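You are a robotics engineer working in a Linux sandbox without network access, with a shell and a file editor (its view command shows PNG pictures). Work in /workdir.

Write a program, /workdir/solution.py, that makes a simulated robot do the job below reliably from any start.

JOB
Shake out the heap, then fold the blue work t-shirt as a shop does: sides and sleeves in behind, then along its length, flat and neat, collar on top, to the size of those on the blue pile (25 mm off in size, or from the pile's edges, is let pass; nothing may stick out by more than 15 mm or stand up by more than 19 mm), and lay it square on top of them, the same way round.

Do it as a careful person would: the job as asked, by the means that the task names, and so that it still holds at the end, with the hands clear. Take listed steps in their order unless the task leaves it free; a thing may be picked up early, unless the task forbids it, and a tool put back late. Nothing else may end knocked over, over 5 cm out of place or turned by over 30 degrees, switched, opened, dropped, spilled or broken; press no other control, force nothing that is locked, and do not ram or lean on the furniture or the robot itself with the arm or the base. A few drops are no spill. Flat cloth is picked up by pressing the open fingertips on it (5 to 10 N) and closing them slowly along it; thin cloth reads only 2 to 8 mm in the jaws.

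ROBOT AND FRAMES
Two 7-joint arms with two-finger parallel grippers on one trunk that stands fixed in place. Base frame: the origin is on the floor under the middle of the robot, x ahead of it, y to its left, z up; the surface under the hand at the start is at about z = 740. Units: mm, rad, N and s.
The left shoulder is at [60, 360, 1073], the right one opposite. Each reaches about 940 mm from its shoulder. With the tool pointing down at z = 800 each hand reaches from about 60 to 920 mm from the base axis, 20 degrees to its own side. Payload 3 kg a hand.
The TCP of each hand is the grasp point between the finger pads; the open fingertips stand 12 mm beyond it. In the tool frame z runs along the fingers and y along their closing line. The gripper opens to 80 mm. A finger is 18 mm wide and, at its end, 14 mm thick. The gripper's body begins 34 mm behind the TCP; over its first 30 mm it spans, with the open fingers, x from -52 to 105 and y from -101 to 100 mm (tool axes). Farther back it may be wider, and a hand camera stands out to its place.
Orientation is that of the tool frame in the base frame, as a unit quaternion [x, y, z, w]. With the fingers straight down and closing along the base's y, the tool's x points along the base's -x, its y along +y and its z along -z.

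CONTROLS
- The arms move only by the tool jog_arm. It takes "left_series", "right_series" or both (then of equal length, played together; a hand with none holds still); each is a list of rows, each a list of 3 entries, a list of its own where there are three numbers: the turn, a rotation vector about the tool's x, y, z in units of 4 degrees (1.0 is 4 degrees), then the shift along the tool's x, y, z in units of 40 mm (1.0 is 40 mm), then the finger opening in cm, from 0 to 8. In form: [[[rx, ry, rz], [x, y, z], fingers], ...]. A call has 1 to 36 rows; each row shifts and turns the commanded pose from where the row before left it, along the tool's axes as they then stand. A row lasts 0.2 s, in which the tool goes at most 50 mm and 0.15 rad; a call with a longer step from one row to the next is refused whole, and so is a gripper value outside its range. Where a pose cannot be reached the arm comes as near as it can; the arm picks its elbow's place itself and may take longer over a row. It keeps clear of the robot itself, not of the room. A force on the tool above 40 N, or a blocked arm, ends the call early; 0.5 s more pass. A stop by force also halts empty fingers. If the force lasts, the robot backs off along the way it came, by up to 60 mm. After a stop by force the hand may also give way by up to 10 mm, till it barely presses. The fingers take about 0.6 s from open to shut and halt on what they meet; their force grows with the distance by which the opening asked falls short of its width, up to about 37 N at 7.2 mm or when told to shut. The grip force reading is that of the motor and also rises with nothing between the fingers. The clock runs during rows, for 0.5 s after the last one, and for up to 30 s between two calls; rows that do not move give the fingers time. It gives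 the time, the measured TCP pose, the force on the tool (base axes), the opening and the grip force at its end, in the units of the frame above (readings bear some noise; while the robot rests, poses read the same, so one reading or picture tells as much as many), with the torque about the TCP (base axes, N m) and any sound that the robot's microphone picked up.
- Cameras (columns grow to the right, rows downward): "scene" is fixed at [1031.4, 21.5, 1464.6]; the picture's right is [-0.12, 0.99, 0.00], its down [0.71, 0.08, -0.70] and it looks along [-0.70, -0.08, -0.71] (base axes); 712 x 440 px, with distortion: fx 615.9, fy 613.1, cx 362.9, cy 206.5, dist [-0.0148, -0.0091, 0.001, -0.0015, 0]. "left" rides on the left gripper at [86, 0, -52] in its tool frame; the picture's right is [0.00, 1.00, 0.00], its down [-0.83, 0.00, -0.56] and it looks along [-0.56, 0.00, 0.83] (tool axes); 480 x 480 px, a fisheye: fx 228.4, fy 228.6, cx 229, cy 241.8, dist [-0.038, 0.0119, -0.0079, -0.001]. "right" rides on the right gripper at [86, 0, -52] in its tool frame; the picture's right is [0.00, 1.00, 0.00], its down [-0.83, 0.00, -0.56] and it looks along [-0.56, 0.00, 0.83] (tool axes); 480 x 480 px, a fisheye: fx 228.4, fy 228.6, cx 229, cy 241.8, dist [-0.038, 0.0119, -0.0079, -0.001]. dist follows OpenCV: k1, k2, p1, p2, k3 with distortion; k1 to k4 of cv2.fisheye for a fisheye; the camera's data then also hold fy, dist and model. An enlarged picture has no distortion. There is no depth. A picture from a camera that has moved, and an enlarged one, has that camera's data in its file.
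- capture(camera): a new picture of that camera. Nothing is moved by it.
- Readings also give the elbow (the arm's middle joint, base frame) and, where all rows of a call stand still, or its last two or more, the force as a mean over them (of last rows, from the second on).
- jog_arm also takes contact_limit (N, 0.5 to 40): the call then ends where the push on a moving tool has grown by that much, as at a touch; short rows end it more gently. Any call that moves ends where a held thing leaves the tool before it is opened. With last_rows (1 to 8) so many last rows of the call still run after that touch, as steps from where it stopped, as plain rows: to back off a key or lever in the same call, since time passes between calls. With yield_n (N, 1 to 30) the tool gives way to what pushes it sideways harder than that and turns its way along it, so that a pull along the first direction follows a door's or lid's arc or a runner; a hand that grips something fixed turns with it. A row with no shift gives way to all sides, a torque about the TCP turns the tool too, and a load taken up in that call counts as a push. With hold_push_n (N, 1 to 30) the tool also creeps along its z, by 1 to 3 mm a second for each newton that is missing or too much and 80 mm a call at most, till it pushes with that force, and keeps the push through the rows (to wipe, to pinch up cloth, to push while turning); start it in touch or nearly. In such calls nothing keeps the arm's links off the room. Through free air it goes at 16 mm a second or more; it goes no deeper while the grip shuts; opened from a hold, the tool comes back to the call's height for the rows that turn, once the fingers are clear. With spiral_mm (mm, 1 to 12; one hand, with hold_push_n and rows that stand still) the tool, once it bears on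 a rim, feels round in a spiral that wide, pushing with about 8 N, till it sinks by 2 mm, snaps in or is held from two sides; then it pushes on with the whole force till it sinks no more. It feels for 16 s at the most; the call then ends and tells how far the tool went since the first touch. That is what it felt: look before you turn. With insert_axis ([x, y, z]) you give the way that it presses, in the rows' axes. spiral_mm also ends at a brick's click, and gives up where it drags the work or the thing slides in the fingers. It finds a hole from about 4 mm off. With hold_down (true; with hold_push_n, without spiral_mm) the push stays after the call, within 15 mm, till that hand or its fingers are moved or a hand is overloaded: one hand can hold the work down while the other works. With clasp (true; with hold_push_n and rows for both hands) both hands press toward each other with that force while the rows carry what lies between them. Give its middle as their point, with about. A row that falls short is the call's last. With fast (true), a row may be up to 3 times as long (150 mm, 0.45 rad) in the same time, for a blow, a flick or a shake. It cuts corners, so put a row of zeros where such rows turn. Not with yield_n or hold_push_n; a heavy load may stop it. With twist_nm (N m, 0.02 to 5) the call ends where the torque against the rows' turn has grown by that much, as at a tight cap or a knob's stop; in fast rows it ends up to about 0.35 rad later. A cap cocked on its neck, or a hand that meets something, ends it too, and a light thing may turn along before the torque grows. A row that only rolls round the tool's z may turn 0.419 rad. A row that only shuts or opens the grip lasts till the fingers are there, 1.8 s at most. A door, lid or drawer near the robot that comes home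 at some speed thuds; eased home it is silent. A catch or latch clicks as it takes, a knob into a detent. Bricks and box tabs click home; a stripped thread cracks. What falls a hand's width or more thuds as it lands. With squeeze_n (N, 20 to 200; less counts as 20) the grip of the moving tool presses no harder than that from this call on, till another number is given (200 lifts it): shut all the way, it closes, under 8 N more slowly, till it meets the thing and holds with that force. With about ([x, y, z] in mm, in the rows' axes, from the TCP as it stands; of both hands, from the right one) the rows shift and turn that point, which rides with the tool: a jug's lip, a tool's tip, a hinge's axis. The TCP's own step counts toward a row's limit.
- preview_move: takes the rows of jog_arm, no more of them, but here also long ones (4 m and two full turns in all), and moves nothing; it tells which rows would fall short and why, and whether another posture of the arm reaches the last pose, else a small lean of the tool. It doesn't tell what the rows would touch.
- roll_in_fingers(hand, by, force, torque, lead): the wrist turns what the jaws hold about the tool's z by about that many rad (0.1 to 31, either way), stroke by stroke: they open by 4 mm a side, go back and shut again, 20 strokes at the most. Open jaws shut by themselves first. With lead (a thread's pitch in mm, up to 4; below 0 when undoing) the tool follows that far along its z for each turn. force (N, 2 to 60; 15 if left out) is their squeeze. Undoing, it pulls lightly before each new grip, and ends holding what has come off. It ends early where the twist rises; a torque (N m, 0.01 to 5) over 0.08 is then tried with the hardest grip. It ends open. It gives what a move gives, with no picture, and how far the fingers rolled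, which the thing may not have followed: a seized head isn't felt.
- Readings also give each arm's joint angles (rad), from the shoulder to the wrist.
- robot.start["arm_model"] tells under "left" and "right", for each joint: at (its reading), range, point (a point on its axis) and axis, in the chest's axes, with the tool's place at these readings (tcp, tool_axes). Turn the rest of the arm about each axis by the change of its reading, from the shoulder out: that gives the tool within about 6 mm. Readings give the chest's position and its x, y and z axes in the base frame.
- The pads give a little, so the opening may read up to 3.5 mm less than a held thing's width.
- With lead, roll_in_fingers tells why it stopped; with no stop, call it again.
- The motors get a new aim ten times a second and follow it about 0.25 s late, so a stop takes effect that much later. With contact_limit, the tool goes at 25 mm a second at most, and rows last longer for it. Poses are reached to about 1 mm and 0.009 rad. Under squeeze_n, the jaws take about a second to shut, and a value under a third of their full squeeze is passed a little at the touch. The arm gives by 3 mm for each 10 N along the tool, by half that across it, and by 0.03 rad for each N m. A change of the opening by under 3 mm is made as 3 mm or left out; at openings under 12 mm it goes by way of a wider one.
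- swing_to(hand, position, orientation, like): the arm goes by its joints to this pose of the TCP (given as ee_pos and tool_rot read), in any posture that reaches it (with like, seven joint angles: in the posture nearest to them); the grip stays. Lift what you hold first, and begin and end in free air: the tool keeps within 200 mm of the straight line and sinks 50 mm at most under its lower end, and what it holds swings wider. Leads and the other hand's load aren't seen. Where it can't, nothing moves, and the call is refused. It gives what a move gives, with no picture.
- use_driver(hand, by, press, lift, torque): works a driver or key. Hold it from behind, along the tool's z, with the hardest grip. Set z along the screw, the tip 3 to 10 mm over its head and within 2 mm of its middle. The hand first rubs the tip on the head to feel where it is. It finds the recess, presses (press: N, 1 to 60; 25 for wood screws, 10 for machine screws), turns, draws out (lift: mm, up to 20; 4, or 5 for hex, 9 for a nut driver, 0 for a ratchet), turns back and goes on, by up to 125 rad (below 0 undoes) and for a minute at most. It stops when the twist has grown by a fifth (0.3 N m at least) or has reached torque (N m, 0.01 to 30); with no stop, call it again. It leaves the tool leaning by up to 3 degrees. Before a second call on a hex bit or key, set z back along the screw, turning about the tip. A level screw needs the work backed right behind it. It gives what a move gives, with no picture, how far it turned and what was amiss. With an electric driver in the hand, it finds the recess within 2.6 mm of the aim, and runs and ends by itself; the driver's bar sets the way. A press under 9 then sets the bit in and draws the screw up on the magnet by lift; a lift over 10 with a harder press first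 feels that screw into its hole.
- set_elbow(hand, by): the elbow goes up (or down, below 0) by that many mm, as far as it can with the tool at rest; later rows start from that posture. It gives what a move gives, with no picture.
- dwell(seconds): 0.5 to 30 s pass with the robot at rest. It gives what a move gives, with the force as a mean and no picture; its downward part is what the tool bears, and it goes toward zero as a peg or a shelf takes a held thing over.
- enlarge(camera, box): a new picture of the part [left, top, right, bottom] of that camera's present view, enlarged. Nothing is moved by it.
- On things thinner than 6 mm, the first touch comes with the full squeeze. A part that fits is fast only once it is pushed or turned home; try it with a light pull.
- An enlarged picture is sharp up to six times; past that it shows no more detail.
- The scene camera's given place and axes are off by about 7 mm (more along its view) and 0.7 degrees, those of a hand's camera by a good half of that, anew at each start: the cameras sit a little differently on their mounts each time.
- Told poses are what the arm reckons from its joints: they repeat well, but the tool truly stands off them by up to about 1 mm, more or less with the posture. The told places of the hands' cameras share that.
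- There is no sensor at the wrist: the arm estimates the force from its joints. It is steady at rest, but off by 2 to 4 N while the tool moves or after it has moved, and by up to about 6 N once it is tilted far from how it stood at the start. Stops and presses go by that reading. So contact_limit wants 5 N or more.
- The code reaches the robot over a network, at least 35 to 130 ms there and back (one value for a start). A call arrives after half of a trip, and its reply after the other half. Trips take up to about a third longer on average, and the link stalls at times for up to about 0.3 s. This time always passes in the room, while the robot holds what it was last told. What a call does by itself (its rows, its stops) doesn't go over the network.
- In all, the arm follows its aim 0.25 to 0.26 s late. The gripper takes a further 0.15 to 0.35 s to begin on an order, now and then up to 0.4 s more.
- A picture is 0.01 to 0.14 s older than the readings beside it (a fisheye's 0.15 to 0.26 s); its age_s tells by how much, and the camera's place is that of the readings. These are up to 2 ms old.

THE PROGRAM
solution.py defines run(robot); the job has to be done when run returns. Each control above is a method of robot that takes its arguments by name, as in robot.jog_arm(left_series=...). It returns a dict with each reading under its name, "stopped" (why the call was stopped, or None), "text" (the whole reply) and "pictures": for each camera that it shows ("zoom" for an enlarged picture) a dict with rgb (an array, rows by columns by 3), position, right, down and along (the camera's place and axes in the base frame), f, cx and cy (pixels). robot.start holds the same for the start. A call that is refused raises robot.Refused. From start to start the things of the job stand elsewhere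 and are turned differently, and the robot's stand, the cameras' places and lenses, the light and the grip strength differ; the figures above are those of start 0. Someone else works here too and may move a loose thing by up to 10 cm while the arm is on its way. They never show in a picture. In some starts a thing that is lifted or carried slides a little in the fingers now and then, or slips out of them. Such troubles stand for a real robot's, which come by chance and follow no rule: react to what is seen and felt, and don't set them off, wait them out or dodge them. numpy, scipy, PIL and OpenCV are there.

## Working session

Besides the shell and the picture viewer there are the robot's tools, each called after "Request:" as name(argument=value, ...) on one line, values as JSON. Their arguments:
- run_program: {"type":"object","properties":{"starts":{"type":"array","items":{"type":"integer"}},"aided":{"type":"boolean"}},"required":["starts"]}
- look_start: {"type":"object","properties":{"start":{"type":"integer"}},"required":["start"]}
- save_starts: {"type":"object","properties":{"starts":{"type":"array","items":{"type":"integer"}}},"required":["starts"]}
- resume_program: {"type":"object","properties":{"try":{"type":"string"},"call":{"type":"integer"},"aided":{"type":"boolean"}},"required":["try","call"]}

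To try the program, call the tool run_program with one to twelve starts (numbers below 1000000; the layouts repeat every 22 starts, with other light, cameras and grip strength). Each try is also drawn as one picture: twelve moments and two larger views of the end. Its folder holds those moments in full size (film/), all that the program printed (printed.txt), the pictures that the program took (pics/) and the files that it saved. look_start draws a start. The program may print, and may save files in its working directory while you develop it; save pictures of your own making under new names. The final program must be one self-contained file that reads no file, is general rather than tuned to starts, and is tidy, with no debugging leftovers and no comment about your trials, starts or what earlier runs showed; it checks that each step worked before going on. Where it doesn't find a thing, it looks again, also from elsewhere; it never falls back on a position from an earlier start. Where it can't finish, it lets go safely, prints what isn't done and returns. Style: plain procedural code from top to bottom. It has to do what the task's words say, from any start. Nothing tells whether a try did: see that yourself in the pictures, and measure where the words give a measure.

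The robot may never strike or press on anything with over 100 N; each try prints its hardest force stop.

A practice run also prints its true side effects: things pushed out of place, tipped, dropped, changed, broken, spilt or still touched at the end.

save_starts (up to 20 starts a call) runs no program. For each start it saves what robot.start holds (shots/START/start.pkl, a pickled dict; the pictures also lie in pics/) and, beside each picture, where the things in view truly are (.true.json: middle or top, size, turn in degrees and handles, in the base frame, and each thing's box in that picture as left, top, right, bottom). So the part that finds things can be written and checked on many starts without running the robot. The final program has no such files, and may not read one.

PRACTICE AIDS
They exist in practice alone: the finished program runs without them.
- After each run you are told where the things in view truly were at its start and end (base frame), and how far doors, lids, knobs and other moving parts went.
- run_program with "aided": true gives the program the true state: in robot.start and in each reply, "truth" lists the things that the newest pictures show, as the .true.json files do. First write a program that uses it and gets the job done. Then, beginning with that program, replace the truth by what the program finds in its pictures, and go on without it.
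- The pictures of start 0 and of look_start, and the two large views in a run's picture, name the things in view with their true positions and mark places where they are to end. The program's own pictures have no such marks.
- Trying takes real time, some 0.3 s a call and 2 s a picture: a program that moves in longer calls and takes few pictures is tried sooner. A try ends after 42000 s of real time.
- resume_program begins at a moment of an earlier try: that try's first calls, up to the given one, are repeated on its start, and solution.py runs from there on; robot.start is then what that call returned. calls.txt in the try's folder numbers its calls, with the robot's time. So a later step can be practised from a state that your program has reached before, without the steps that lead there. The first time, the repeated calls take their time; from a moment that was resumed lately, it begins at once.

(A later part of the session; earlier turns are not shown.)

```bash
cd /workdir && cat src/d_fold.py src/e_pile.py
```

```text
# ---------------------------------------------------------------- folding

def crease_of(rim):
    """The near edge of the shirt: a point on it, the way to the collar and the way across."""
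    near = [rim[np.abs(rim[:, 1] - y) < 5] for y in np.arange(rim[:, 1].min() + 70, rim[:, 1].max() - 40, 10)]
    edge = [points[np.argmin(points[:, 0])] for points in near if (points[:, 0] < rim[:, 0].min() + 130).any()]
    require(len(edge) > max(10, 0.4 * len(near)), "the shirt's near edge is not in view")
    point, up = fit_line(np.array(edge))
    up = -up * np.sign(up[1])
    require(abs(heading(up) + 90) < 12, "the shirt lies askew")
    return point, up, turned(up, 90)


def fold_far_side(view, rim):
    """Folds the far side and its sleeve over the back of the shirt; gives the middle of the strip."""
    fit, miss = fit_side(rim, -1, -90, 30)
    crease, up, out = crease_of(rim)
    breadth = state["breadth"]
    corner = corner_of(rim, out - up) + 14 * (up - out)
    sleeve = on_table(fit, (-338, 503))
    sleeve -= np.clip(reach("right", sleeve) - 770, 0, 40) * out
    dbg_img("facedown", view, None, [sleeve, corner, crease], [on_table(fit, side_points(-1))]); dbg("facedown", fit=fit, miss=miss, hemwidth=(corner - crease) @ out + 14, armpit=(on_table(fit, SIDE[6] * [-1, 1]) - crease) @ out, crease=crease, up=heading(up))
    require(miss < 12 and abs((corner - crease) @ out + 14 - HALF_BODY - breadth / 2) < 45,
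            "the near side was not folded in straight")
    pinch(45, 2, left=(corner, heading(up), 0, 0), right=(sleeve, heading(-up), 0, 0))
    goals = {}
    for hand, spot, spare in (("left", corner, 30), ("right", sleeve, 45)):
        start = (spot - crease) @ out
        end = 2 * breadth - start + spare   # the fingers gather some cloth, and the fold takes some
        rise = (start - end) / 2
        goals[hand] = [(*(spot + share * (end - start) * out), height) for share, height in
                       ((0.2, 0.55 * rise), (0.5, 0.85 * rise), (0.8, 0.55 * rise + 8), (1, 18))]
    carry(route(220, **goals))
    let_go(24, left=-35 * out, right=-35 * out)
    return vec(crease[0] + breadth / 2, (rim[:, 1].min() + rim[:, 1].max()) / 2)


def strip_frame(rim):
    """The frame of a folded strip, its rim as (along, across) in that frame, and its two sides from hem to collar."""
    crease, up, out = crease_of(rim)
    along, across = (rim - crease) @ up, (rim - crease) @ out
    stations = np.linspace(along.min() + 30, along.max() - 65, 8)
    cuts = [across[np.abs(along - station) < 10] for station in stations]
    require(all(len(cut) for cut in cuts), "the shirt's sides are not in view")
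    return (crease, up, out), along, across, np.array([(cut.min(), cut.max()) for cut in cuts])


def fold_length(middle, collar_y):
    """Draws the strip by its hem until the collar is at collar_y, and lays the hem over onto the shoulders."""
    view, _, rim = look_along(middle + [45, 0], 7)
    (crease, up, out), along, across, sides = strip_frame(rim)
    widths = np.ptp(sides, axis=1)
    length, breadth = state["pile_size"]
    dbg_img("strip", view); dbg("strip", widths=widths, length=np.ptp(along), crease=crease, up=heading(up))
    require(np.abs(widths - breadth).max() < 35 and abs(np.ptp(along) - LENGTH) < 40,
            "the sides were not folded in straight")
    spots, half = {}, max(widths[0] / 2 - 23, 107)
    for hand, offset, pitch in (("right", -half, NEAR_PITCH), ("left", half, FAR_PITCH)):
        side = sides[0].mean() + offset
        edge = along[np.abs(across - side) < 8].min()
        spots[hand] = (crease + side * out + (edge + 15) * up, heading(out), pitch, -6)
    span = np.linalg.norm(spots["left"][0] - spots["right"][0])
    start = (spots["left"][0] + spots["right"][0]) / 2
    x = max((crease + along.max() * up + sides[-1].mean() * out)[0], state["near"] + breadth / 2)

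    def both(xy, height, yaw=0.0, roll=0.0):
        return in_line("right", "left", span, xy, height, yaw, roll)

    move(500, **hover(50, 200, left=spots["left"]))     # out of the right hand's way
    pinch(50, 5, **spots)
    limit = SHOULDER["right"][1] + np.sqrt(800 ** 2 - (x - span / 2 - SHOULDER["right"][0]) ** 2)
    y = min(collar_y + 440, limit)
    height = 330 + collar_y + 440 - y
    carry(through(250, 1, None, both(start, 40, heading(out)), both((start + [x, y]) / 2, 0.6 * height),
                  both(vec(x, y), height)))
    for _ in range(3):
        view, mask, rim = shirt_in(capture("right"), 8)
        short = collar_y - rim[:, 1].min()
        dbg_img("drawn", view, mask); dbg("drawn", short=short, y=y, height=height)
        if short < 8 or height > 440:
            break
        step = min(short, limit - y)
        y, height = y + step, min(height + short - step, 450)
        carry(through(200, 1, None, both(vec(x, y), height)))
    top = collar_y - short
    carry(through(250, 1, None, both(vec(x, top + length + 10), 270), both(vec(x, top + 230), 190)))
    view, mask, rim = shirt_in(capture("right"), 3)
    tip = rim[:, 1].min()
    side = rim[(np.abs(rim[:, 1] - tip - 125) < 50) & (rim[:, 0] < x - 70), 0]
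    require(len(side) > 20 and abs(tip - top) < 50, "the shoulders were not found")
    end, back = vec(np.median(side) + widths[-3:].mean() / 2, tip + 78), vec(0, 1)
    dbg_img("aim", view, mask, [end]); dbg("aim", end=end, x=x, tip=tip, top=top)
    carry(through(160, 0, None, both(end + 70 * back, 120, 0, 5), both(end + 15 * back, 55, 0, 10),
                  both(end, 24, 0, 13)))
    let_go(30, left=-45 * back, right=-45 * back)
    dbg("folded")
    move(500, left=[place("left") + [0, 60, 80]], right=[place("right") + [30, -130, 60], (560, -480, 300, 0, 0, 80, 0)])
    return end + 80 * back


def measure_packet(middle):
    """The spots on the shoulders of the folded shirt, its yaw, its length at them and the y of its collar."""
    view, mask, rim = shirt_in(look(300, left=middle)["left"], 14)
    (crease, up, out), along, across, sides = strip_frame(rim)
    size = vec(np.ptp(along), np.median(np.ptp(sides, axis=1)))
    dbg_img("packet", view, mask); dbg("packet", size=size, widths=np.ptp(sides, axis=1), mids=sides.mean(1), up=heading(up))
    require(np.abs(size - state["pile_size"]).max() < 32, "the folded shirt has the wrong size")
    spots, lengths = {}, []
    for hand, offset in (("left", -107), ("right", 107)):
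        side = np.median(sides.mean(1)) + offset
        line = along[np.abs(across - side) < 6]
        spots[hand] = crease + side * out + (line.max() - 26) * up
        lengths.append(np.ptp(line))
    dbg("ends", lengths=np.array(lengths), left=spots["left"], right=spots["right"])
    return spots, heading(out), np.mean(lengths), rim[:, 1].min()


# ---------------------------------------------------------------- onto the pile

def laying_reach(centre, yaw):
    """How far the left hand has to reach to lay the shirt on a pile that stands so."""
    return reach("left", centre + turned([125, 110], yaw))


def pile_station(collar_y):
    """The middle and yaw that bring the pile beside a folded shirt with its collar there.

    A pushed board slides square to its edge, so it can go along an arc and come back the same way."""
    home, home_yaw, breadth = state["pile"], state["pile_yaw"], state["pile_size"][1]
    options = []
    for bend in range(-12, 23, 2):
        centre = home
        for _ in range(3):
            corners = vec(0, breadth) + max(state["near"], 300) - centre[0]
            y = collar_y - breadth / 2 - 75 - np.max(corners * np.tan(np.radians(home_yaw + bend)))
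            centre = vec(home[0] - (y - home[1]) * np.tan(np.radians(home_yaw + bend / 2)), y)
        nearest = min((centre + turned([-175, side], home_yaw + bend))[0] for side in (-110, 110))
        cost = laying_reach(centre, home_yaw + bend) + 3 * max(300 - nearest, 0) + abs(bend)
        options.append((cost, centre, home_yaw + bend))
    return min(options, key=lambda option: option[0])[1:]


def collar_station():
    """Where the folded shirt's collar has to lie for the left hand to reach over the pile beside it."""
    last = min(state["left"] + 60 - state["pile_size"][0], -70)
    return next((y for y in np.arange(-180, last, 5) if laying_reach(*pile_station(y)) < 815), last)


def find_board(height):
    """The middle and yaw of the pile as it stands now."""
    centre, yaw, _ = find_pile(state["pile_now"], height)
    state["pile_now"] = centre
    mark_pile(centre, yaw)
    return centre, yaw


def push_board(goal, side, pitch, height):
    """Pushes the board by its left (side 1) or right (side -1) edge along an arc; gives the pile's middle and yaw."""
    centre, yaw = find_board(height)
    for _ in range(4):
        distance = side * (centre - goal) @ turned([0, 1], yaw)
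        if distance < 12:
            break
        bend = np.clip(2 * (heading(side * (centre - goal)) - 90 - yaw), -distance / 11, distance / 11)
        distance /= np.cos(np.radians(bend / 2))
        path = []
        for share, gap in [(0, 30)] + [(share, 4) for share in np.linspace(0, 1, 7)] + [(1, 35)]:
            middle = centre - turned([0, side * share * distance], yaw + share * bend / 2)
            spots = middle + turned([(-along, side * (BOARD_EDGE + gap)) for along in range(0, 121, 5)], yaw + share * bend)
            spot = spots[np.argmin(np.maximum(reach("right", spots), 772))]
            path.append((*spot, 4.2, yaw + share * bend - 90 * side, pitch, 80, 0))
        above = (*path[0][:2], height + 110, *path[0][3:])
        untwist("right", above, max(side, 0))
        move(500, right=above)
        with suppress(Setback):     # the next look tells how far the board went
            move(200, right=(None, None, 18))
            play(route(100, right=path[0]), contact_limit=20)
            state["pile_now"] = goal
            play(route(130, 0, route(80, right=path[1]), right=path[2:]))
        move(300, right=(None, None, height + 130))
        centre, yaw = find_board(height)
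    dbg_result(); dbg("pushed", off=centre - goal, yaw=yaw, home_yaw=state["pile_yaw"])
    require(np.linalg.norm(centre - goal) < 40, "the board did not go where it was pushed")
    return centre, yaw


def lay_on_pile(spots, yaw, hang, centre, pile_yaw):
    """Lifts the folded shirt by its shoulders, turns its front to the robot and lays it away over the pile."""
    span = np.linalg.norm(spots["left"] - spots["right"])
    start = (spots["left"] + spots["right"]) / 2

    def both(xy, height, yaw, roll=0.0):
        return in_line("left", "right", span, xy, height, yaw, roll)

    pinch(70, 7, 110, left=(spots["left"], yaw, NEAR_PITCH, 11), right=(spots["right"], yaw, FAR_PITCH, 11))
    state["on_pile"] = True
    back, up, across = turned([0, 1], yaw), turned([1, 0], pile_yaw), pile_yaw - 90
    fold = centre - state["pile_size"][0] / 2 * up
    hang -= 54      # the part that the fingers have gathered
    clear = hang + PILE_TOP + 45
    carry(through(200, 1, None, both(start + 20 * back, 100, yaw), both(start + 80 * back, 230, yaw - 10),
                  both(start + 120 * back, clear, yaw - 35), both((start + fold) / 2 + [0, 40], clear, across + 15),
                  both(fold - 15 * up, clear, across)))
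    dbg("over", "scene", "right")
    end = fold + (hang + 15) * up
    carry(through(120, 0, None, both(fold - 15 * up, PILE_TOP + hang + 20, across),
                  both(fold + 0.33 * hang * up, PILE_TOP + 0.92 * hang, across),
                  both(fold + 0.66 * hang * up, PILE_TOP + 0.66 * hang, across), both(end - 45 * up, PILE_TOP + 105, across, -5),
                  both(end - 12 * up, PILE_TOP + 45, across, -10), both(end, PILE_TOP + 14, across, -15)))
    dbg("down")
    let_go(30, 120, left=45 * up, right=45 * up)
    move(500, left=(480, 250, 330, 0, 0, 80, 0))
```

```bash
cd /workdir && cat src/f_run.py src/z_dbg.py; cat t11.py; cat lg.py; cat build.sh
```

```text
# ---------------------------------------------------------------- smoothing and checking

ON_PILE = CELL * np.moveaxis(np.mgrid[115:-116:-1, 100:-101:-1], 0, -1)     # (along, across) from the pile's middle
INNER = (np.abs(ON_PILE) < [156, 122]).all(-1)


def agreement(pictures, points):
    """How well the grain of the cloth matches between the pictures at these points; -1 where one shows no cloth."""
    grains, empty = [], False
    for picture in pictures:
        rgb, seen = sample(picture, points)
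        light = np.log(rgb.sum(2, dtype=np.float32) + 20)
        grain = cv2.GaussianBlur(light, (0, 0), 0.8) - cv2.GaussianBlur(light, (0, 0), 3)
        grain = np.clip(grain, -0.05, 0.05) * cv2.erode(seen.astype(np.uint8), np.ones((15, 15)))
        grains.append(grain / (np.sqrt(cv2.GaussianBlur(grain ** 2, (0, 0), 4)) + 0.002))
        empty = empty | seen & ~rgb.any(2)
    count = np.count_nonzero(grains, 0)
    pairs = np.sum(grains, 0) ** 2 - np.sum(np.square(grains), 0)
    return np.where(empty, -1, cv2.GaussianBlur(pairs / np.maximum(count * (count - 1), 6), (0, 0), 6))


def scan_pile(centre, yaw):
    """The heights of the pile's top, the cells of its outline and those of its print, from six close views."""
    pictures = []
    for offset in ((-75, 95), (-60, 10), (-85, -100), (70, -85), (85, -20), (60, 90)):
        picture = look(250, right=centre + turned(offset, yaw))["right"]
        cloth = tidy(ndimage.binary_closing(blueness(picture["rgb"]) > 0.2, iterations=6), 5)
        pictures.append(dict(picture, rgb=picture["rgb"] * cloth[..., None], raw=picture["rgb"]))
    xy, levels = centre + turned(ON_PILE, yaw), PILE_TOP + np.arange(-14, 74, 2.0)
    scores = np.array([agreement(pictures, at_height(xy, level)) for level in levels])
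    heights = ndimage.median_filter(levels[np.argmax(scores, 0)], 11)
    outline = largest(scores[np.searchsorted(levels, PILE_TOP + 4)] > -1)
    views, seen = map(np.array, zip(*(sample(picture, np.dstack([xy, TABLE + heights])) for picture in pictures)))
    red = views[..., 0].sum(0) / np.maximum(seen.sum(0), 1)
    printed = (red > 1.6 * np.median(red[INNER]) + 12) & (np.abs(ON_PILE) < [100, 118]).all(-1)
    dbg_scan(pictures, centre, yaw, heights, outline, printed, views.sum(0) / np.maximum(seen.sum(0), 1)[..., None])
    require(printed.sum() * CELL ** 2 > 500, "the topmost shirt does not lie face up")
    return heights, outline, printed


def print_line(printed, across):
    """How far along the pile the line of the print runs, so far out from the middle."""
    points = ON_PILE[printed]
    return np.polyval(np.polyfit(points[:, 1], points[:, 0], 1), across)


def tug(spot, distance, yaw):
    """Strokes the cloth at the spot on the pile toward the collar."""
    move(500, right=[(*spot, PILE_TOP + 80, yaw, 0, 14, 0), (None, None, PILE_TOP + 35)])
    move(90, right=(None, None, PILE_TOP + 16))
    press(["right"], 5, [14] * 5, [measured("right")[1].inv().apply([*turned([distance / 5, 0], yaw), 0])] * 5)
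    move(200, right=(None, None, PILE_TOP + 80))


def pat(centre, yaw, heights):
    """Pats the shirt down where it stands highest."""
    left_over, spots = np.where(INNER, heights, 0), []
    while left_over.max() > 21 and len(spots) < 16:
        spot = np.clip(ON_PILE.reshape(-1, 2)[np.argmax(left_over)], [-150, -95], [130, 95])
        spots.append((*spot, max(9, 0.5 * left_over.max() - 10)))
        left_over[(np.abs(ON_PILE - spot) < [36, 62]).all(-1)] = 0
    spots.sort(key=lambda spot: heading(spot) % 360)
    high, rows = PILE_TOP + heights[INNER].max() + 16, None
    move(500, right=(*(centre + turned(spots[0][:2], yaw)), high + 30, yaw, 0, 30, 0))
    for *spot, low in spots:
        rows = route(220, 0, rows, right=(*(centre + turned(spot, yaw)), high))
        rows = route(130, 2, rows, right=(None, None, PILE_TOP + low))
        rows = route(160, 0, rows, right=(None, None, high))
    with suppress(Setback):     # a lump that does not give shows in the next scan
        play(rows)
    move(300, right=(None, None, high + 60))


def smooth_out(centre, yaw, bare):
    """Draws the shoulders out and pats the shirt flat, then compares it with the scan of the bare pile."""
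    base, sides = np.median(bare[0][INNER]), vec(-100, 100)
    heights, outline, printed = scan_pile(centre, yaw)
    for turn in range(3):
        shorts = print_line(bare[2], sides) - print_line(printed, sides)
        dbg("smooth", base=base, top=heights[INNER].max() - base, median=np.median(heights[INNER]) - base, shorts=shorts, shift=ON_PILE[printed].mean(0) - ON_PILE[bare[2]].mean(0), box=np.r_[ON_PILE[outline].min(0), ON_PILE[outline].max(0)], true=thing("folded"))
        require(heights[INNER].max() - base < 60, "the shirt is bunched up")
        if heights[INNER].max() - base < 25:
            break
        for side, short in zip(sides, shorts):
            if short > 8 and turn < 2:
                tug(centre + turned([print_line(printed, side) + 100, side], yaw), min(short + 5, 30), yaw)
        pat(centre, yaw, heights - base)
        heights, outline, printed = scan_pile(centre, yaw)
    dbg("result", top=heights[INNER].max() - base, median=np.median(heights[INNER]) - base, shorts=print_line(bare[2], sides) - print_line(printed, sides), shift=ON_PILE[printed].mean(0) - ON_PILE[bare[2]].mean(0), box=np.r_[ON_PILE[outline].min(0), ON_PILE[outline].max(0)], bare=np.r_[ON_PILE[bare[1]].min(0), ON_PILE[bare[1]].max(0)]); dbg_result()


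# ---------------------------------------------------------------- the job

def heap_up(hand):
    """Lifts the shirt clear with one hand and lets it down on the free part of the table."""
    x, y = state["near"] + 170, max((state["left"] + state["pile_left"]) / 2, state["left"] - 220)
    move(300, **{hand: [(None, None, max(place(hand)[2], 450)), (x, y, 720, 0, 0, 0, 0), (x + 180, y, 110)]})
    state["dropped"] = vec(x + 180, y)


def put_down():
    """Lays down whatever the hands hold, lets go and draws them clear."""
    for hand in HANDS:
        take_up(hand)
    with suppress(Setback):
        for hand, other in (HANDS, HANDS[::-1]):
            if holds(hand) and place(hand)[2] > 120:
                let_go(60, 10, **{other: (0, 0)})
                park(other)
                heap_up(hand)
                state["on_pile"] = False
    with suppress(Setback):
        let_go(60, 60, left=(0, 0), right=(0, 0))
    for hand in sorted(HANDS, key=lambda h: place(h)[0]):
        with suppress(Setback):
            park(hand)


def return_board():
    """Pushes the board back to where it stood."""
    if state["board_moved"]:
        push_board(state["pile"], 1, 9, PILE_TOP + 20 * state["on_pile"])
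        state.update(board_moved=False, pile_bound=0.0)


def clear_pile():
    """Takes a badly laid shirt off the pile again."""
    with suppress(Setback):     # the fingers catch nothing on the bare pile
        pinch(60, PILE_TOP + 20, 150, feel=7, left=(state["pile_now"] + [20, 110], 0, 0, 0))
        carry(route(250, left=(None, None, 300)))
    put_down()
    state["on_pile"] = False


def fold_onto_pile():
    """Does the whole job once, from the shirt as it lies."""
    if state["on_pile"]:
        clear_pile()
    return_board()
    middle = fold_length(fold_far_side(*spread_face_down()), collar_station())
    collar_y = measure_packet(middle)[3]
    state["pile_bound"] = collar_y - 15
    move(500, left=(480, 300, 330, 0, 0, 80, 0))
    state["pile"], state["pile_yaw"] = find_board(PILE_TOP)
    state["board_moved"] = True
    centre, pile_yaw = push_board(pile_station(min(collar_y, -60))[0], -1, 4, PILE_TOP)
    bare = scan_pile(centre, pile_yaw)
    move(500, right=(560, -480, 300, 0, 0, 80, 0))
    spots, yaw, hang, _ = measure_packet(middle)
    move(500, left=(420, 200, 300, 0, 0, 80, 0))
    lay_on_pile(spots, yaw, hang, centre, pile_yaw)
    smooth_out(centre, pile_yaw, bare)


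def keep_trying(step, tries, until=np.inf):
    """Repeats a step until it works, within so many tries and that time; gives what went wrong last, if anything."""
    for _ in range(tries):
        try:
            step()
            return None
        except (Setback, ValueError, IndexError, cv2.error) as setback:
            problem = str(setback)
            print("Setback:", problem)
            dbg_setback(setback)
            put_down()
        if state["reply"]["time"] > until:
            break
    return problem


def run(robot):
    begin(robot)
    problem = keep_trying(survey, 3) or keep_trying(fold_onto_pile, 10, DBG["until"])
    if problem:
        print("Not done: the shirt does not lie neatly folded on the pile;", problem)
    problem = keep_trying(return_board, 3)
    if problem:
        print("Not done: the pile's board is not back in its place;", problem)
    for hand in HANDS:
        with suppress(Setback):
            park(hand)
    dbg("end")
import time, pickle
DBG={"t0":time.time(),"n":0,"k":0,"until":240,"force":22,"speed":120}
def log(*a):
    with open("log.txt","a") as f: print(*a,file=f)
def truth():
    for t in state["reply"].get("truth", []):
        if t["name"].startswith("blue work"): DBG["truth"]=t
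    return DBG.get("truth")
def thing(name):
    return [(ints(t["centre"]),t["yaw"]+90) for t in state["reply"].get("truth",[]) if name in t["name"]]
def ints(v): return np.round(np.asarray(v,float)).astype(int).tolist()
def dbg_keep(pictures):
    DBG["k"]+=1; pickle.dump((pictures,{k:v for k,v in state.items() if k not in ("robot","reply")},state["reply"].get("truth")),open(f"k{DBG['k']:02d}.pkl","wb"))
def dbg_reply(paths):
    r=state["reply"]; s=f"   jog t={r['time']:.1f} rows={len(next(iter(paths.values())))}"
    for h in paths:
        p,R=state["pose"][h]; q,Q=measured(h)
        s+=f" | {h[0]} {ints(q)} err={ints(q-p)} {np.degrees((R.inv()*Q).magnitude()):.1f}deg F={ints(r[h+'_force'])} w={width(h)} q={np.round(r[h+'_joint angles'],1).tolist()}"
    extra=[l for l in r["text"].split("\n") if l and not l.startswith(("time","left_","right_","chest","left joints","right joints")) and "so far" not in l]
    log(s, "!! "+r["stopped"] if r["stopped"] else "", *["!! "+e for e in extra if e!=r["stopped"]])
def dbg(tag,*cams, **kw):
    r=state["reply"]; t=truth()
    log(f"[{tag}] t={r['time']:.1f} wall={time.time()-DBG['t0']:.0f}", *[f"{k}={np.round(np.asarray(v,float),1).tolist() if isinstance(v,(np.ndarray,float,np.floating)) else v}" for k,v in kw.items()], *([ "own",ints(t["own_corners"]),"neck",ints(t["neck"]),"top",t["top_z"],"open",t["lies_open"]] if t else []))
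    for c in cams: dbg_img(tag.split()[-1]+"_"+c, state["robot"].capture(camera=c)["pictures"][c]["rgb"])
def dbg_setback(e):
    import traceback
    if not isinstance(e,Setback): log("!! "+traceback.format_exc())
    dbg("!! setback "+str(e)[:150]+" setback","scene")
def dbg_result():
    t=truth(); T=[x for x in state["reply"].get("truth",[]) if "folded blue" in x["name"] and x["centre"][2]>770]
    if t and T and state["on_pile"]:
        c,y=np.array(T[0]["centre"][:2]),T[0]["yaw"]+90; L=lambda p: ints(turned(np.array(p)[...,:2]-c,-y))
        log(f"[TRUE] t={state['reply']['time']:.1f} top={t['top_z']-787} centre={L(t['centre'])} corners={L(t['corners'])} hem/cuffs={L(t['own_corners'])} neck={L(t['neck'])}")
def dbg_scan(P,c,yaw,h,outline,printed,col):
    DBG["s"]=DBG.get("s",0)+1; pickle.dump((P,c,state["reply"].get("truth"),yaw),open(f"views_pile{DBG['s']}.pkl","wb"))
    h=h-PILE_TOP; im=cv2.applyColorMap(np.clip(h/55*255,0,255).astype('u1'),cv2.COLORMAP_JET); im[~outline]//=4
    im=cv2.resize(im,None,fx=2,fy=2,interpolation=0); col=cv2.resize(np.clip(col[...,::-1]*1.3,0,255).astype('u1'),None,fx=2,fy=2,interpolation=cv2.INTER_CUBIC)
    for r in range(10,231,15):
        for k in range(10,201,15):
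            if outline[r,k]: cv2.putText(im,str(int(h[r,k])),(2*k-8,2*r+4),0,0.4,(0,0,0),1)
    im[cv2.resize(printed.astype('u1'),None,fx=2,fy=2,interpolation=0)>0]=255
    for i in (im,col): cv2.rectangle(i,(61,56),(341,406),(255,255,255),1)
    cv2.imwrite(f"scan{DBG['s']}.png",np.vstack([col,im]))
def dbg_img(tag,rgb,mask=None,pts=(),lines=()):
    im=np.ascontiguousarray(rgb[...,::-1]); DBG["n"]+=1
    px=lambda p:(int(round((MAP_Y-p[1])/CELL)),int(round((MAP_X-p[0])/CELL)))
    if mask is not None: cv2.drawContours(im,cv2.findContours(mask.astype("u1"),cv2.RETR_EXTERNAL,cv2.CHAIN_APPROX_NONE)[0],-1,(0,255,0),1)
    for p in pts: cv2.circle(im,px(p),3,(0,0,255),-1)
    for l in lines: cv2.polylines(im,[np.array([px(p) for p in l])],False,(0,255,255),1)
    cv2.imwrite(f"d{DBG['n']:02d}_{tag}.png",im)
import os,sys; exec(open('solution.py').read()); ims=[]; root=os.getcwd(); os.chdir('/tmp/x')
for f in sys.argv[1:]:
    V=pickle.load(open(root+'/'+f,'rb')); P=[dict(p,rgb=p.get('raw',p['rgb'])) for p in V[0]]; it=iter(P+[dict(P[0],position=P[0]['position']+[9000,0,0])])
    look=lambda *a,**k:{'right':next(it)}; state['reply']={}
    T=[x for x in V[2] or [] if 'folded' in x['name']]; yaw=V[3] if len(V)>3 else T[0]['yaw']+90
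    h,o,p=scan_pile(V[1],yaw); print(f,h[INNER].max()-47,[x['top_z']-787 for x in V[2] or [] if 'top_z' in x],ON_PILE[o].min(0),ON_PILE[o].max(0),ON_PILE[p].mean(0).round(),print_line(p,vec(-100,100)).round(),p.sum()*4); ims.append(cv2.imread(f"scan{DBG['s']}.png"))
cv2.imwrite(root+'/m.png',np.hstack(ims))
import sys,re
for f in sys.argv[2:]:
    print('===',f); L=open(f'runs/{f}/log.txt').read().split('\n'); t0=float(sys.argv[1])
    for l in L:
        m=re.search(r't=([\d.]+)',l)
        if m and float(m.group(1))<t0: continue
        l=re.sub(r' own .*','',l); l=re.sub(r' q=\[[^\]]*\]','',l); l=re.sub(r' wall=\d+','',l); l=l.replace('(the readings are from after the stop); the commanded pose is now the measured one','').replace('   jog ','  ').replace(', ',',')
        print(l[:330])
#!/bin/bash
cat src/[a-x]_*.py src/z_dbg.py exp.py > solution.py && python3 -m py_compile solution.py && date
```

```bash
cd /workdir && ls runs | tail -12 && for s in 8 20 0 4 19; do grep -hE "^\[(TRUE|smooth|result|packet|ends|pushed|strip|aim)" runs/027_start$s/log.txt | sed -e 's/ own .*//' | cut -c1-300; echo; done; ls runs/027_start8
```

```text
026_start0
026_start11
026_start19
026_start4
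026_start5
026_start8
027_start0
027_start15
027_start19
027_start20
027_start4
027_start8
[strip] t=167.7 wall=2229 widths=[268.8, 276.8, 282.7, 280.7, 290.2, 294.3, 292.8, 286.7] length=671.2 crease=[398.8, 15.6] up=-92.0
[aim] t=190.6 wall=2501 end=[537.6, -2.0] x=532.7 tip=-80.0 top=-74.0
[packet] t=200.6 wall=2595 size=[352.1, 286.0] widths=[296.0, 284.0, 286.0, 286.0, 288.0, 288.0, 286.0, 282.0] mids=[146.4, 142.3, 143.3, 143.2, 142.2, 142.1, 143.1, 143.0] up=-89.9
[ends] t=200.6 wall=2595 lengths=[320.0, 324.0] left=[424.0, -20.0] right=[638.1, -22.0]
[pushed] t=220.8 wall=2614 off=[8.3, 1.6] yaw=15.5 home_yaw=-6.3
[packet] t=237.7 wall=2629 size=[352.1, 287.0] widths=[294.0, 284.0, 286.0, 288.0, 288.0, 288.0, 286.0, 282.0] mids=[145.4, 142.3, 143.3, 142.2, 142.2, 142.1, 143.1, 143.0] up=-89.9
[ends] t=237.7 wall=2629 lengths=[320.0, 326.0] left=[423.7, -20.0] right=[637.7, -24.0]
[smooth] t=273.4 wall=3068 base=41.0 top=48.0 median=30.0 shorts=[15.9, 13.3] shift=[-14.6, 9.3] box=[-180.0, -154.0, 170.0, 154.0] true=[([608, -301, 777], 15.0), ([620, -291, 757], 13.0)]
[smooth] t=332.0 wall=3507 base=41.0 top=50.0 median=24.0 shorts=[8.1, -0.5] shift=[-3.6, 7.8] box=[-176.0, -154.0, 178.0, 154.0] true=[([608, -301, 777], 15.0), ([620, -291, 757], 13.0)]
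[smooth] t=381.1 wall=3841 base=41.0 top=36.0 median=24.0 shorts=[2.7, -0.6] shift=[-1.0, 6.6] box=[-174.0, -154.0, 178.0, 154.0] true=[([608, -301, 777], 15.0), ([620, -291, 757], 13.0)]
[result] t=421.5 wall=4156 top=50.0 median=24.0 shorts=[3.6, 0.6] shift=[-2.1, 7.1] box=[-174.0, -154.0, 180.0, 152.0] bare=[-172.0, -134.0, 164.0, 134.0]
[TRUE] t=421.5 top=29.0 centre=[-14, -8] corners=[[-158, 148], [-163, -146], [145, -147], [156, 127]] hem/cuffs=[[152, 48], [138, -68], [11, -16], [4, -39]] neck=[153, -9]
[TRUE] t=441.4 top=29.0 centre=[-15, -8] corners=[[-166, -143], [142, -149], [158, 124], [-157, 150]] hem/cuffs=[[152, 46], [137, -70], [11, -16], [3, -40]] neck=[153, -11]
[pushed] t=441.4 wall=4219 off=[7.5, -6.9] yaw=-7.4 home_yaw=-6.3

[strip] t=160.9 wall=2230 widths=[272.4, 272.4, 276.4, 282.4, 284.4, 282.4, 284.4, 288.4] length=681.3 crease=[312.2, -164.8] up=-91.0
[aim] t=175.9 wall=2406 end=[470.5, -80.0] x=450.8 tip=-158.0 top=-148.0
[packet] t=187.0 wall=2510 size=[358.9, 282.6] widths=[282.6, 278.7, 276.8, 278.8, 282.7, 286.4, 284.8, 286.3] mids=[140.9, 138.3, 140.6, 140.9, 142.3, 141.5, 142.0, 142.6] up=-92.0
[ends] t=187.0 wall=2510 lengths=[336.4, 328.4] left=[356.4, -106.0] right=[570.5, -106.2]
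[pushed] t=209.4 wall=2530 off=[1.2, -4.5] yaw=4.3 home_yaw=9.5
[packet] t=223.8 wall=2543 size=[357.4, 282.6] widths=[282.8, 279.0, 277.0, 281.0, 282.3, 283.0, 285.0, 284.5] mids=[138.9, 136.6, 139.2, 140.8, 141.8, 141.0, 141.6, 143.5] up=-92.5
[ends] t=223.8 wall=2543 lengths=[336.5, 326.7] left=[355.9, -106.0] right=[570.1, -106.2]
[smooth] t=261.9 wall=3012 base=39.0 top=48.0 median=30.0 shorts=[14.4, 4.8] shift=[-8.7, 24.6] box=[-168.0, -152.0, 172.0, 144.0] true=[([485, -380, 777], 4.0), ([501, -370, 757], 2.0)]
[smooth] t=287.1 wall=3196 base=39.0 top=74.0 median=26.0 shorts=[6.3, 2.9] shift=[-4.5, 27.8] box=[-168.0, -154.0, 172.0, 146.0] true=[([486, -380, 777], 4.0), ([501, -370, 757], 2.0)]
[TRUE] t=316.9 top=43.0 centre=[-12, -9] corners=[[-143, 142], [-163, -140], [152, -136], [145, 131]] hem/cuffs=[[145, 40], [124, -81], [14, -3], [-12, -40]] neck=[150, 10]
[pushed] t=316.9 wall=3264 off=[3.9, -9.0] yaw=9.2 home_yaw=9.5

[strip] t=165.6 wall=2240 widths=[280.3, 284.3, 286.3, 288.1, 284.3, 282.3, 286.2, 284.3] length=680.1 crease=[406.2, -214.4] up=-90.8
[aim] t=186.8 wall=2495 end=[548.1, -68.0] x=545.1 tip=-146.0 top=-134.0
[packet] t=197.0 wall=2598 size=[357.9, 289.4] widths=[289.2, 287.8, 288.7, 289.0, 289.5, 289.9, 293.2, 296.8] mids=[140.4, 142.0, 143.6, 144.5, 146.4, 145.8, 145.9, 143.5] up=-93.8
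[ends] t=197.0 wall=2598 lengths=[322.6, 333.0] left=[430.0, -83.7] right=[643.8, -94.3]
[pushed] t=218.5 wall=2618 off=[7.5, 0.1] yaw=26.4 home_yaw=6.9
[packet] t=230.8 wall=2631 size=[358.5, 289.3] widths=[289.3, 287.7, 286.8, 288.8, 289.2, 290.4, 292.7, 297.6] mids=[140.2, 141.7, 143.7, 144.1, 145.8, 145.8, 145.5, 143.3] up=-93.7
[ends] t=230.8 wall=2631 lengths=[322.6, 333.4] left=[432.6, -83.7] right=[646.4, -94.4]
[smooth] t=264.8 wall=3030 base=43.0 top=62.0 median=30.0 shorts=[39.7, 9.5] shift=[-20.1, 31.7] box=[-196.0, -148.0, 174.0, 172.0] true=[([539, -420, 777], 27.0), ([547, -419, 757], 24.0)]
[TRUE] t=288.6 top=45.0 centre=[-32, 7] corners=[[-143, 167], [-192, -110], [103, -138], [162, 121]] hem/cuffs=[[150, 52], [104, -89], [-44, -39], [-28, -28]] neck=[134, -3]
[pushed] t=288.6 wall=3099 off=[9.1, 3.4] yaw=10.4 home_yaw=6.9

[strip] t=151.8 wall=2038 widths=[268.1, 270.1, 274.1, 278.1, 274.1, 272.0, 278.1, 276.0] length=685.3 crease=[363.4, -296.4] up=-90.4
[aim] t=169.2 wall=2316 end=[505.7, -136.0] x=499.6 tip=-214.0 top=-204.0
[packet] t=183.7 wall=2476 size=[330.5, 278.8] widths=[276.4, 276.9, 276.9, 276.9, 282.3, 283.9, 282.9, 280.6] mids=[134.5, 137.5, 138.8, 140.1, 140.7, 140.5, 140.9, 143.1] up=-92.2
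[ends] t=183.7 wall=2476 lengths=[296.4, 302.5] left=[393.3, -168.0] right=[607.6, -166.2]
[pushed] t=205.8 wall=2496 off=[22.0, 2.1] yaw=13.4 home_yaw=1.0
[packet] t=218.4 wall=2509 size=[329.6, 279.4] widths=[276.4, 276.8, 276.8, 278.3, 280.5, 282.5, 282.6, 280.5] mids=[136.0, 137.0, 140.1, 140.2, 140.6, 140.5, 139.9, 143.9] up=-92.0
[ends] t=218.4 wall=2509 lengths=[296.4, 302.6] left=[394.5, -168.1] right=[608.7, -168.2]
[smooth] t=256.3 wall=2983 base=33.0 top=56.0 median=34.0 shorts=[35.0, 46.0] shift=[-41.4, 15.6] box=[-170.0, -158.0, 154.0, 134.0] true=[([524, -453, 777], 13.0), ([536, -440, 757], 11.0)]
[smooth] t=312.3 wall=3451 base=33.0 top=40.0 median=26.0 shorts=[17.9, 33.4] shift=[-27.0, 17.3] box=[-166.0, -158.0, 158.0, 136.0] true=[([524, -453, 777], 13.0), ([536, -440, 757], 11.0)]
[smooth] t=363.9 wall=3892 base=33.0 top=40.0 median=24.0 shorts=[10.1, 19.4] shift=[-15.6, 16.8] box=[-166.0, -156.0, 160.0, 136.0] true=[([524, -453, 777], 13.0), ([536, -440, 757], 11.0)]
[result] t=405.6 wall=4248 top=40.0 median=24.0 shorts=[10.8, 24.0] shift=[-18.6, 18.1] box=[-166.0, -154.0, 162.0, 136.0] bare=[-166.0, -124.0, 156.0, 122.0]
[TRUE] t=405.6 top=38.0 centre=[-33, -11] corners=[[-168, 121], [-163, -153], [127, -138], [122, 116]] hem/cuffs=[[105, 32], [113, -57], [9, 13], [-66, -21]] neck=[134, 15]
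[TRUE] t=423.5 top=38.0 centre=[-34, -11] corners=[[-165, -153], [125, -140], [123, 114], [-168, 122]] hem/cuffs=[[104, 30], [112, -59], [10, 12], [-67, -20]] neck=[133, 13]
[pushed] t=423.5 wall=4313 off=[4.6, -9.9] yaw=-4.5 home_yaw=1.0

[strip] t=162.8 wall=2203 widths=[268.1, 274.1, 280.2, 284.1, 282.1, 278.1, 280.1, 278.1] length=685.0 crease=[317.6, -262.0] up=-90.4
[aim] t=179.3 wall=2399 end=[467.4, -88.0] x=454.4 tip=-166.0 top=-160.0
[packet] t=191.7 wall=2519 size=[329.6, 280.4] widths=[282.1, 280.3, 278.5, 278.6, 280.3, 282.3, 280.5, 282.3] mids=[135.8, 137.4, 139.3, 140.1, 140.1, 140.0, 139.7, 141.4] up=-91.4
[ends] t=191.7 wall=2519 lengths=[284.2, 306.4] left=[355.9, -112.0] right=[569.9, -118.1]
[pushed] t=212.9 wall=2539 off=[3.7, -5.3] yaw=0.1 home_yaw=-4.3
[packet] t=226.5 wall=2553 size=[329.2, 280.2] widths=[280.1, 280.3, 278.5, 278.5, 280.2, 280.5, 280.5, 282.2] mids=[136.9, 137.4, 139.3, 140.0, 140.0, 140.6, 139.4, 141.1] up=-91.3
[ends] t=226.5 wall=2553 lengths=[282.2, 308.2] left=[356.2, -112.0] right=[570.1, -118.1]
[smooth] t=267.1 wall=3090 base=39.0 top=78.0 median=30.0 shorts=[45.3, 32.1] shift=[-37.7, 20.6] box=[-176.0, -142.0, 158.0, 168.0] true=[([486, -383, 777], 0.0), ([503, -380, 757], -2.0)]
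[TRUE] t=295.5 top=60.0 centre=[-43, 4] corners=[[-140, -131], [96, -147], [117, 124], [-167, 157]] hem/cuffs=[[105, 42], [78, -64], [-2, 30], [-59, -34]] neck=[115, -3]
[pushed] t=295.5 wall=3177 off=[3.0, 0.5] yaw=-3.1 home_yaw=-4.3

calls.txt
d01_pile.png
d02_pile.png
d03_heap.png
d04_close.png
d05_tail.png
d06_third.png
d07_open.png
d08_open.png
d09_facedown.png
d10_strip.png
d11_drawn.png
d12_drawn.png
d13_aim.png
d14_packet.png
d15_pile.png
d16_pile.png
d17_pile.png
d18_packet.png
d19_over_scene.png
d20_over_right.png
d21_pile.png
d22_pile.png
film
film.png
k01.pkl
k02.pkl
k03.pkl
k04.pkl
k05.pkl
k06.pkl
k07.pkl
k08.pkl
k09.pkl
k10.pkl
k11.pkl
k12.pkl
k13.pkl
k14.pkl
k15.pkl
k16.pkl
k17.pkl
k18.pkl
k19.pkl
k20.pkl
k21.pkl
k22.pkl
k23.pkl
k24.pkl
k25.pkl
k26.pkl
k27.pkl
k28.pkl
k29.pkl
k30.pkl
k31.pkl
k32.pkl
k33.pkl
k34.pkl
k35.pkl
k36.pkl
k37.pkl
k38.pkl
k39.pkl
k40.pkl
k41.pkl
k42.pkl
k43.pkl
k44.pkl
k45.pkl
k46.pkl
k47.pkl
log.txt
pics
printed.txt
scan1.png
scan2.png
scan3.png
scan4.png
scan5.png
solution.py
views_pile1.pkl
views_pile2.pkl
views_pile3.pkl
views_pile4.pkl
views_pile5.pkl
```

```bash
cd /workdir && python3 grid.py 5 1900 runs/027_start8/scan*.png runs/027_start20/scan*.png && cat grid.py; python3 - <<'E'
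import pickle
V=pickle.load(open('/workdir/runs/027_start8/views_pile5.pkl','rb'))
for t in V[2]: print(t)
E
```

```text
import sys,cv2,numpy as np,glob,os
# grid.py cols width files... ; table maps (500x800) are cropped
cols,w=int(sys.argv[1]),int(sys.argv[2]); ims=[]
for f in sys.argv[3:]:
    im=cv2.imread(f)
    if im is None: continue
    if im.shape[0]==500 and im.shape[1] in (800,850): im=im[70:490,60:620] if "pile" not in f else im[70:490,280:840]
    h=int(w*0.75); s=min(w/im.shape[1],h/im.shape[0]); im=cv2.resize(im,None,fx=s,fy=s,interpolation=cv2.INTER_AREA if s<1 else cv2.INTER_CUBIC)
    c=np.zeros((h,w,3),'u1'); c[:im.shape[0],:im.shape[1]]=im[:h,:w]
    cv2.putText(c,f.replace('runs/','').replace('start','s')[:-4],(3,13),0,0.42,(0,255,255),1); ims.append(c)
while len(ims)%cols: ims.append(np.zeros_like(ims[0]))
cv2.imwrite('m.png',np.vstack([np.hstack(ims[i:i+cols]) for i in range(0,len(ims),cols)]))
{'name': 'blue work t-shirt', 'centre': [596.0, -312.0, 797.0], 'corners': [[417.0, -199.0, 797.0], [488.0, -484.0, 811.0], [786.0, -405.0, 797.0], [726.0, -138.0, 797.0]], 'top_z': 816.0, 'own_corners': [[742.0, -215.0, 792.0], [759.0, -331.0, 796.0], [623.0, -314.0, 792.0], [622.0, -338.0, 799.0]], 'lies_open': 0.29, 'neck': [758.0, -270.0, 792.0]}
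{'name': 'folded blue t-shirt', 'centre': [608.0, -301.0, 777.0], 'size': [286.0, 372.0, 20.0], 'yaw': -75.0, 'tilt': 0, 'foot_top_z': [768.0, 787.0]}
{'name': 'folded blue t-shirt', 'centre': [620.0, -291.0, 757.0], 'size': [286.0, 372.0, 20.0], 'yaw': -77.0, 'tilt': 0, 'foot_top_z': [744.0, 770.0]}
{'name': 'shirt board', 'centre': [613.0, -296.0, 744.0], 'size': [320.0, 390.0, 8.0], 'yaw': -76.0, 'tilt': 0, 'foot_top_z': [740.0, 748.0]}
```

```bash
cd /workdir && python3 - <<'E'
import cv2,glob,numpy as np
fs=sorted(glob.glob('runs/027_start8/scan*.png'))
cv2.imwrite('m.png',np.hstack([cv2.imread(f) for f in fs]))
E
```

```text
(no output)
```

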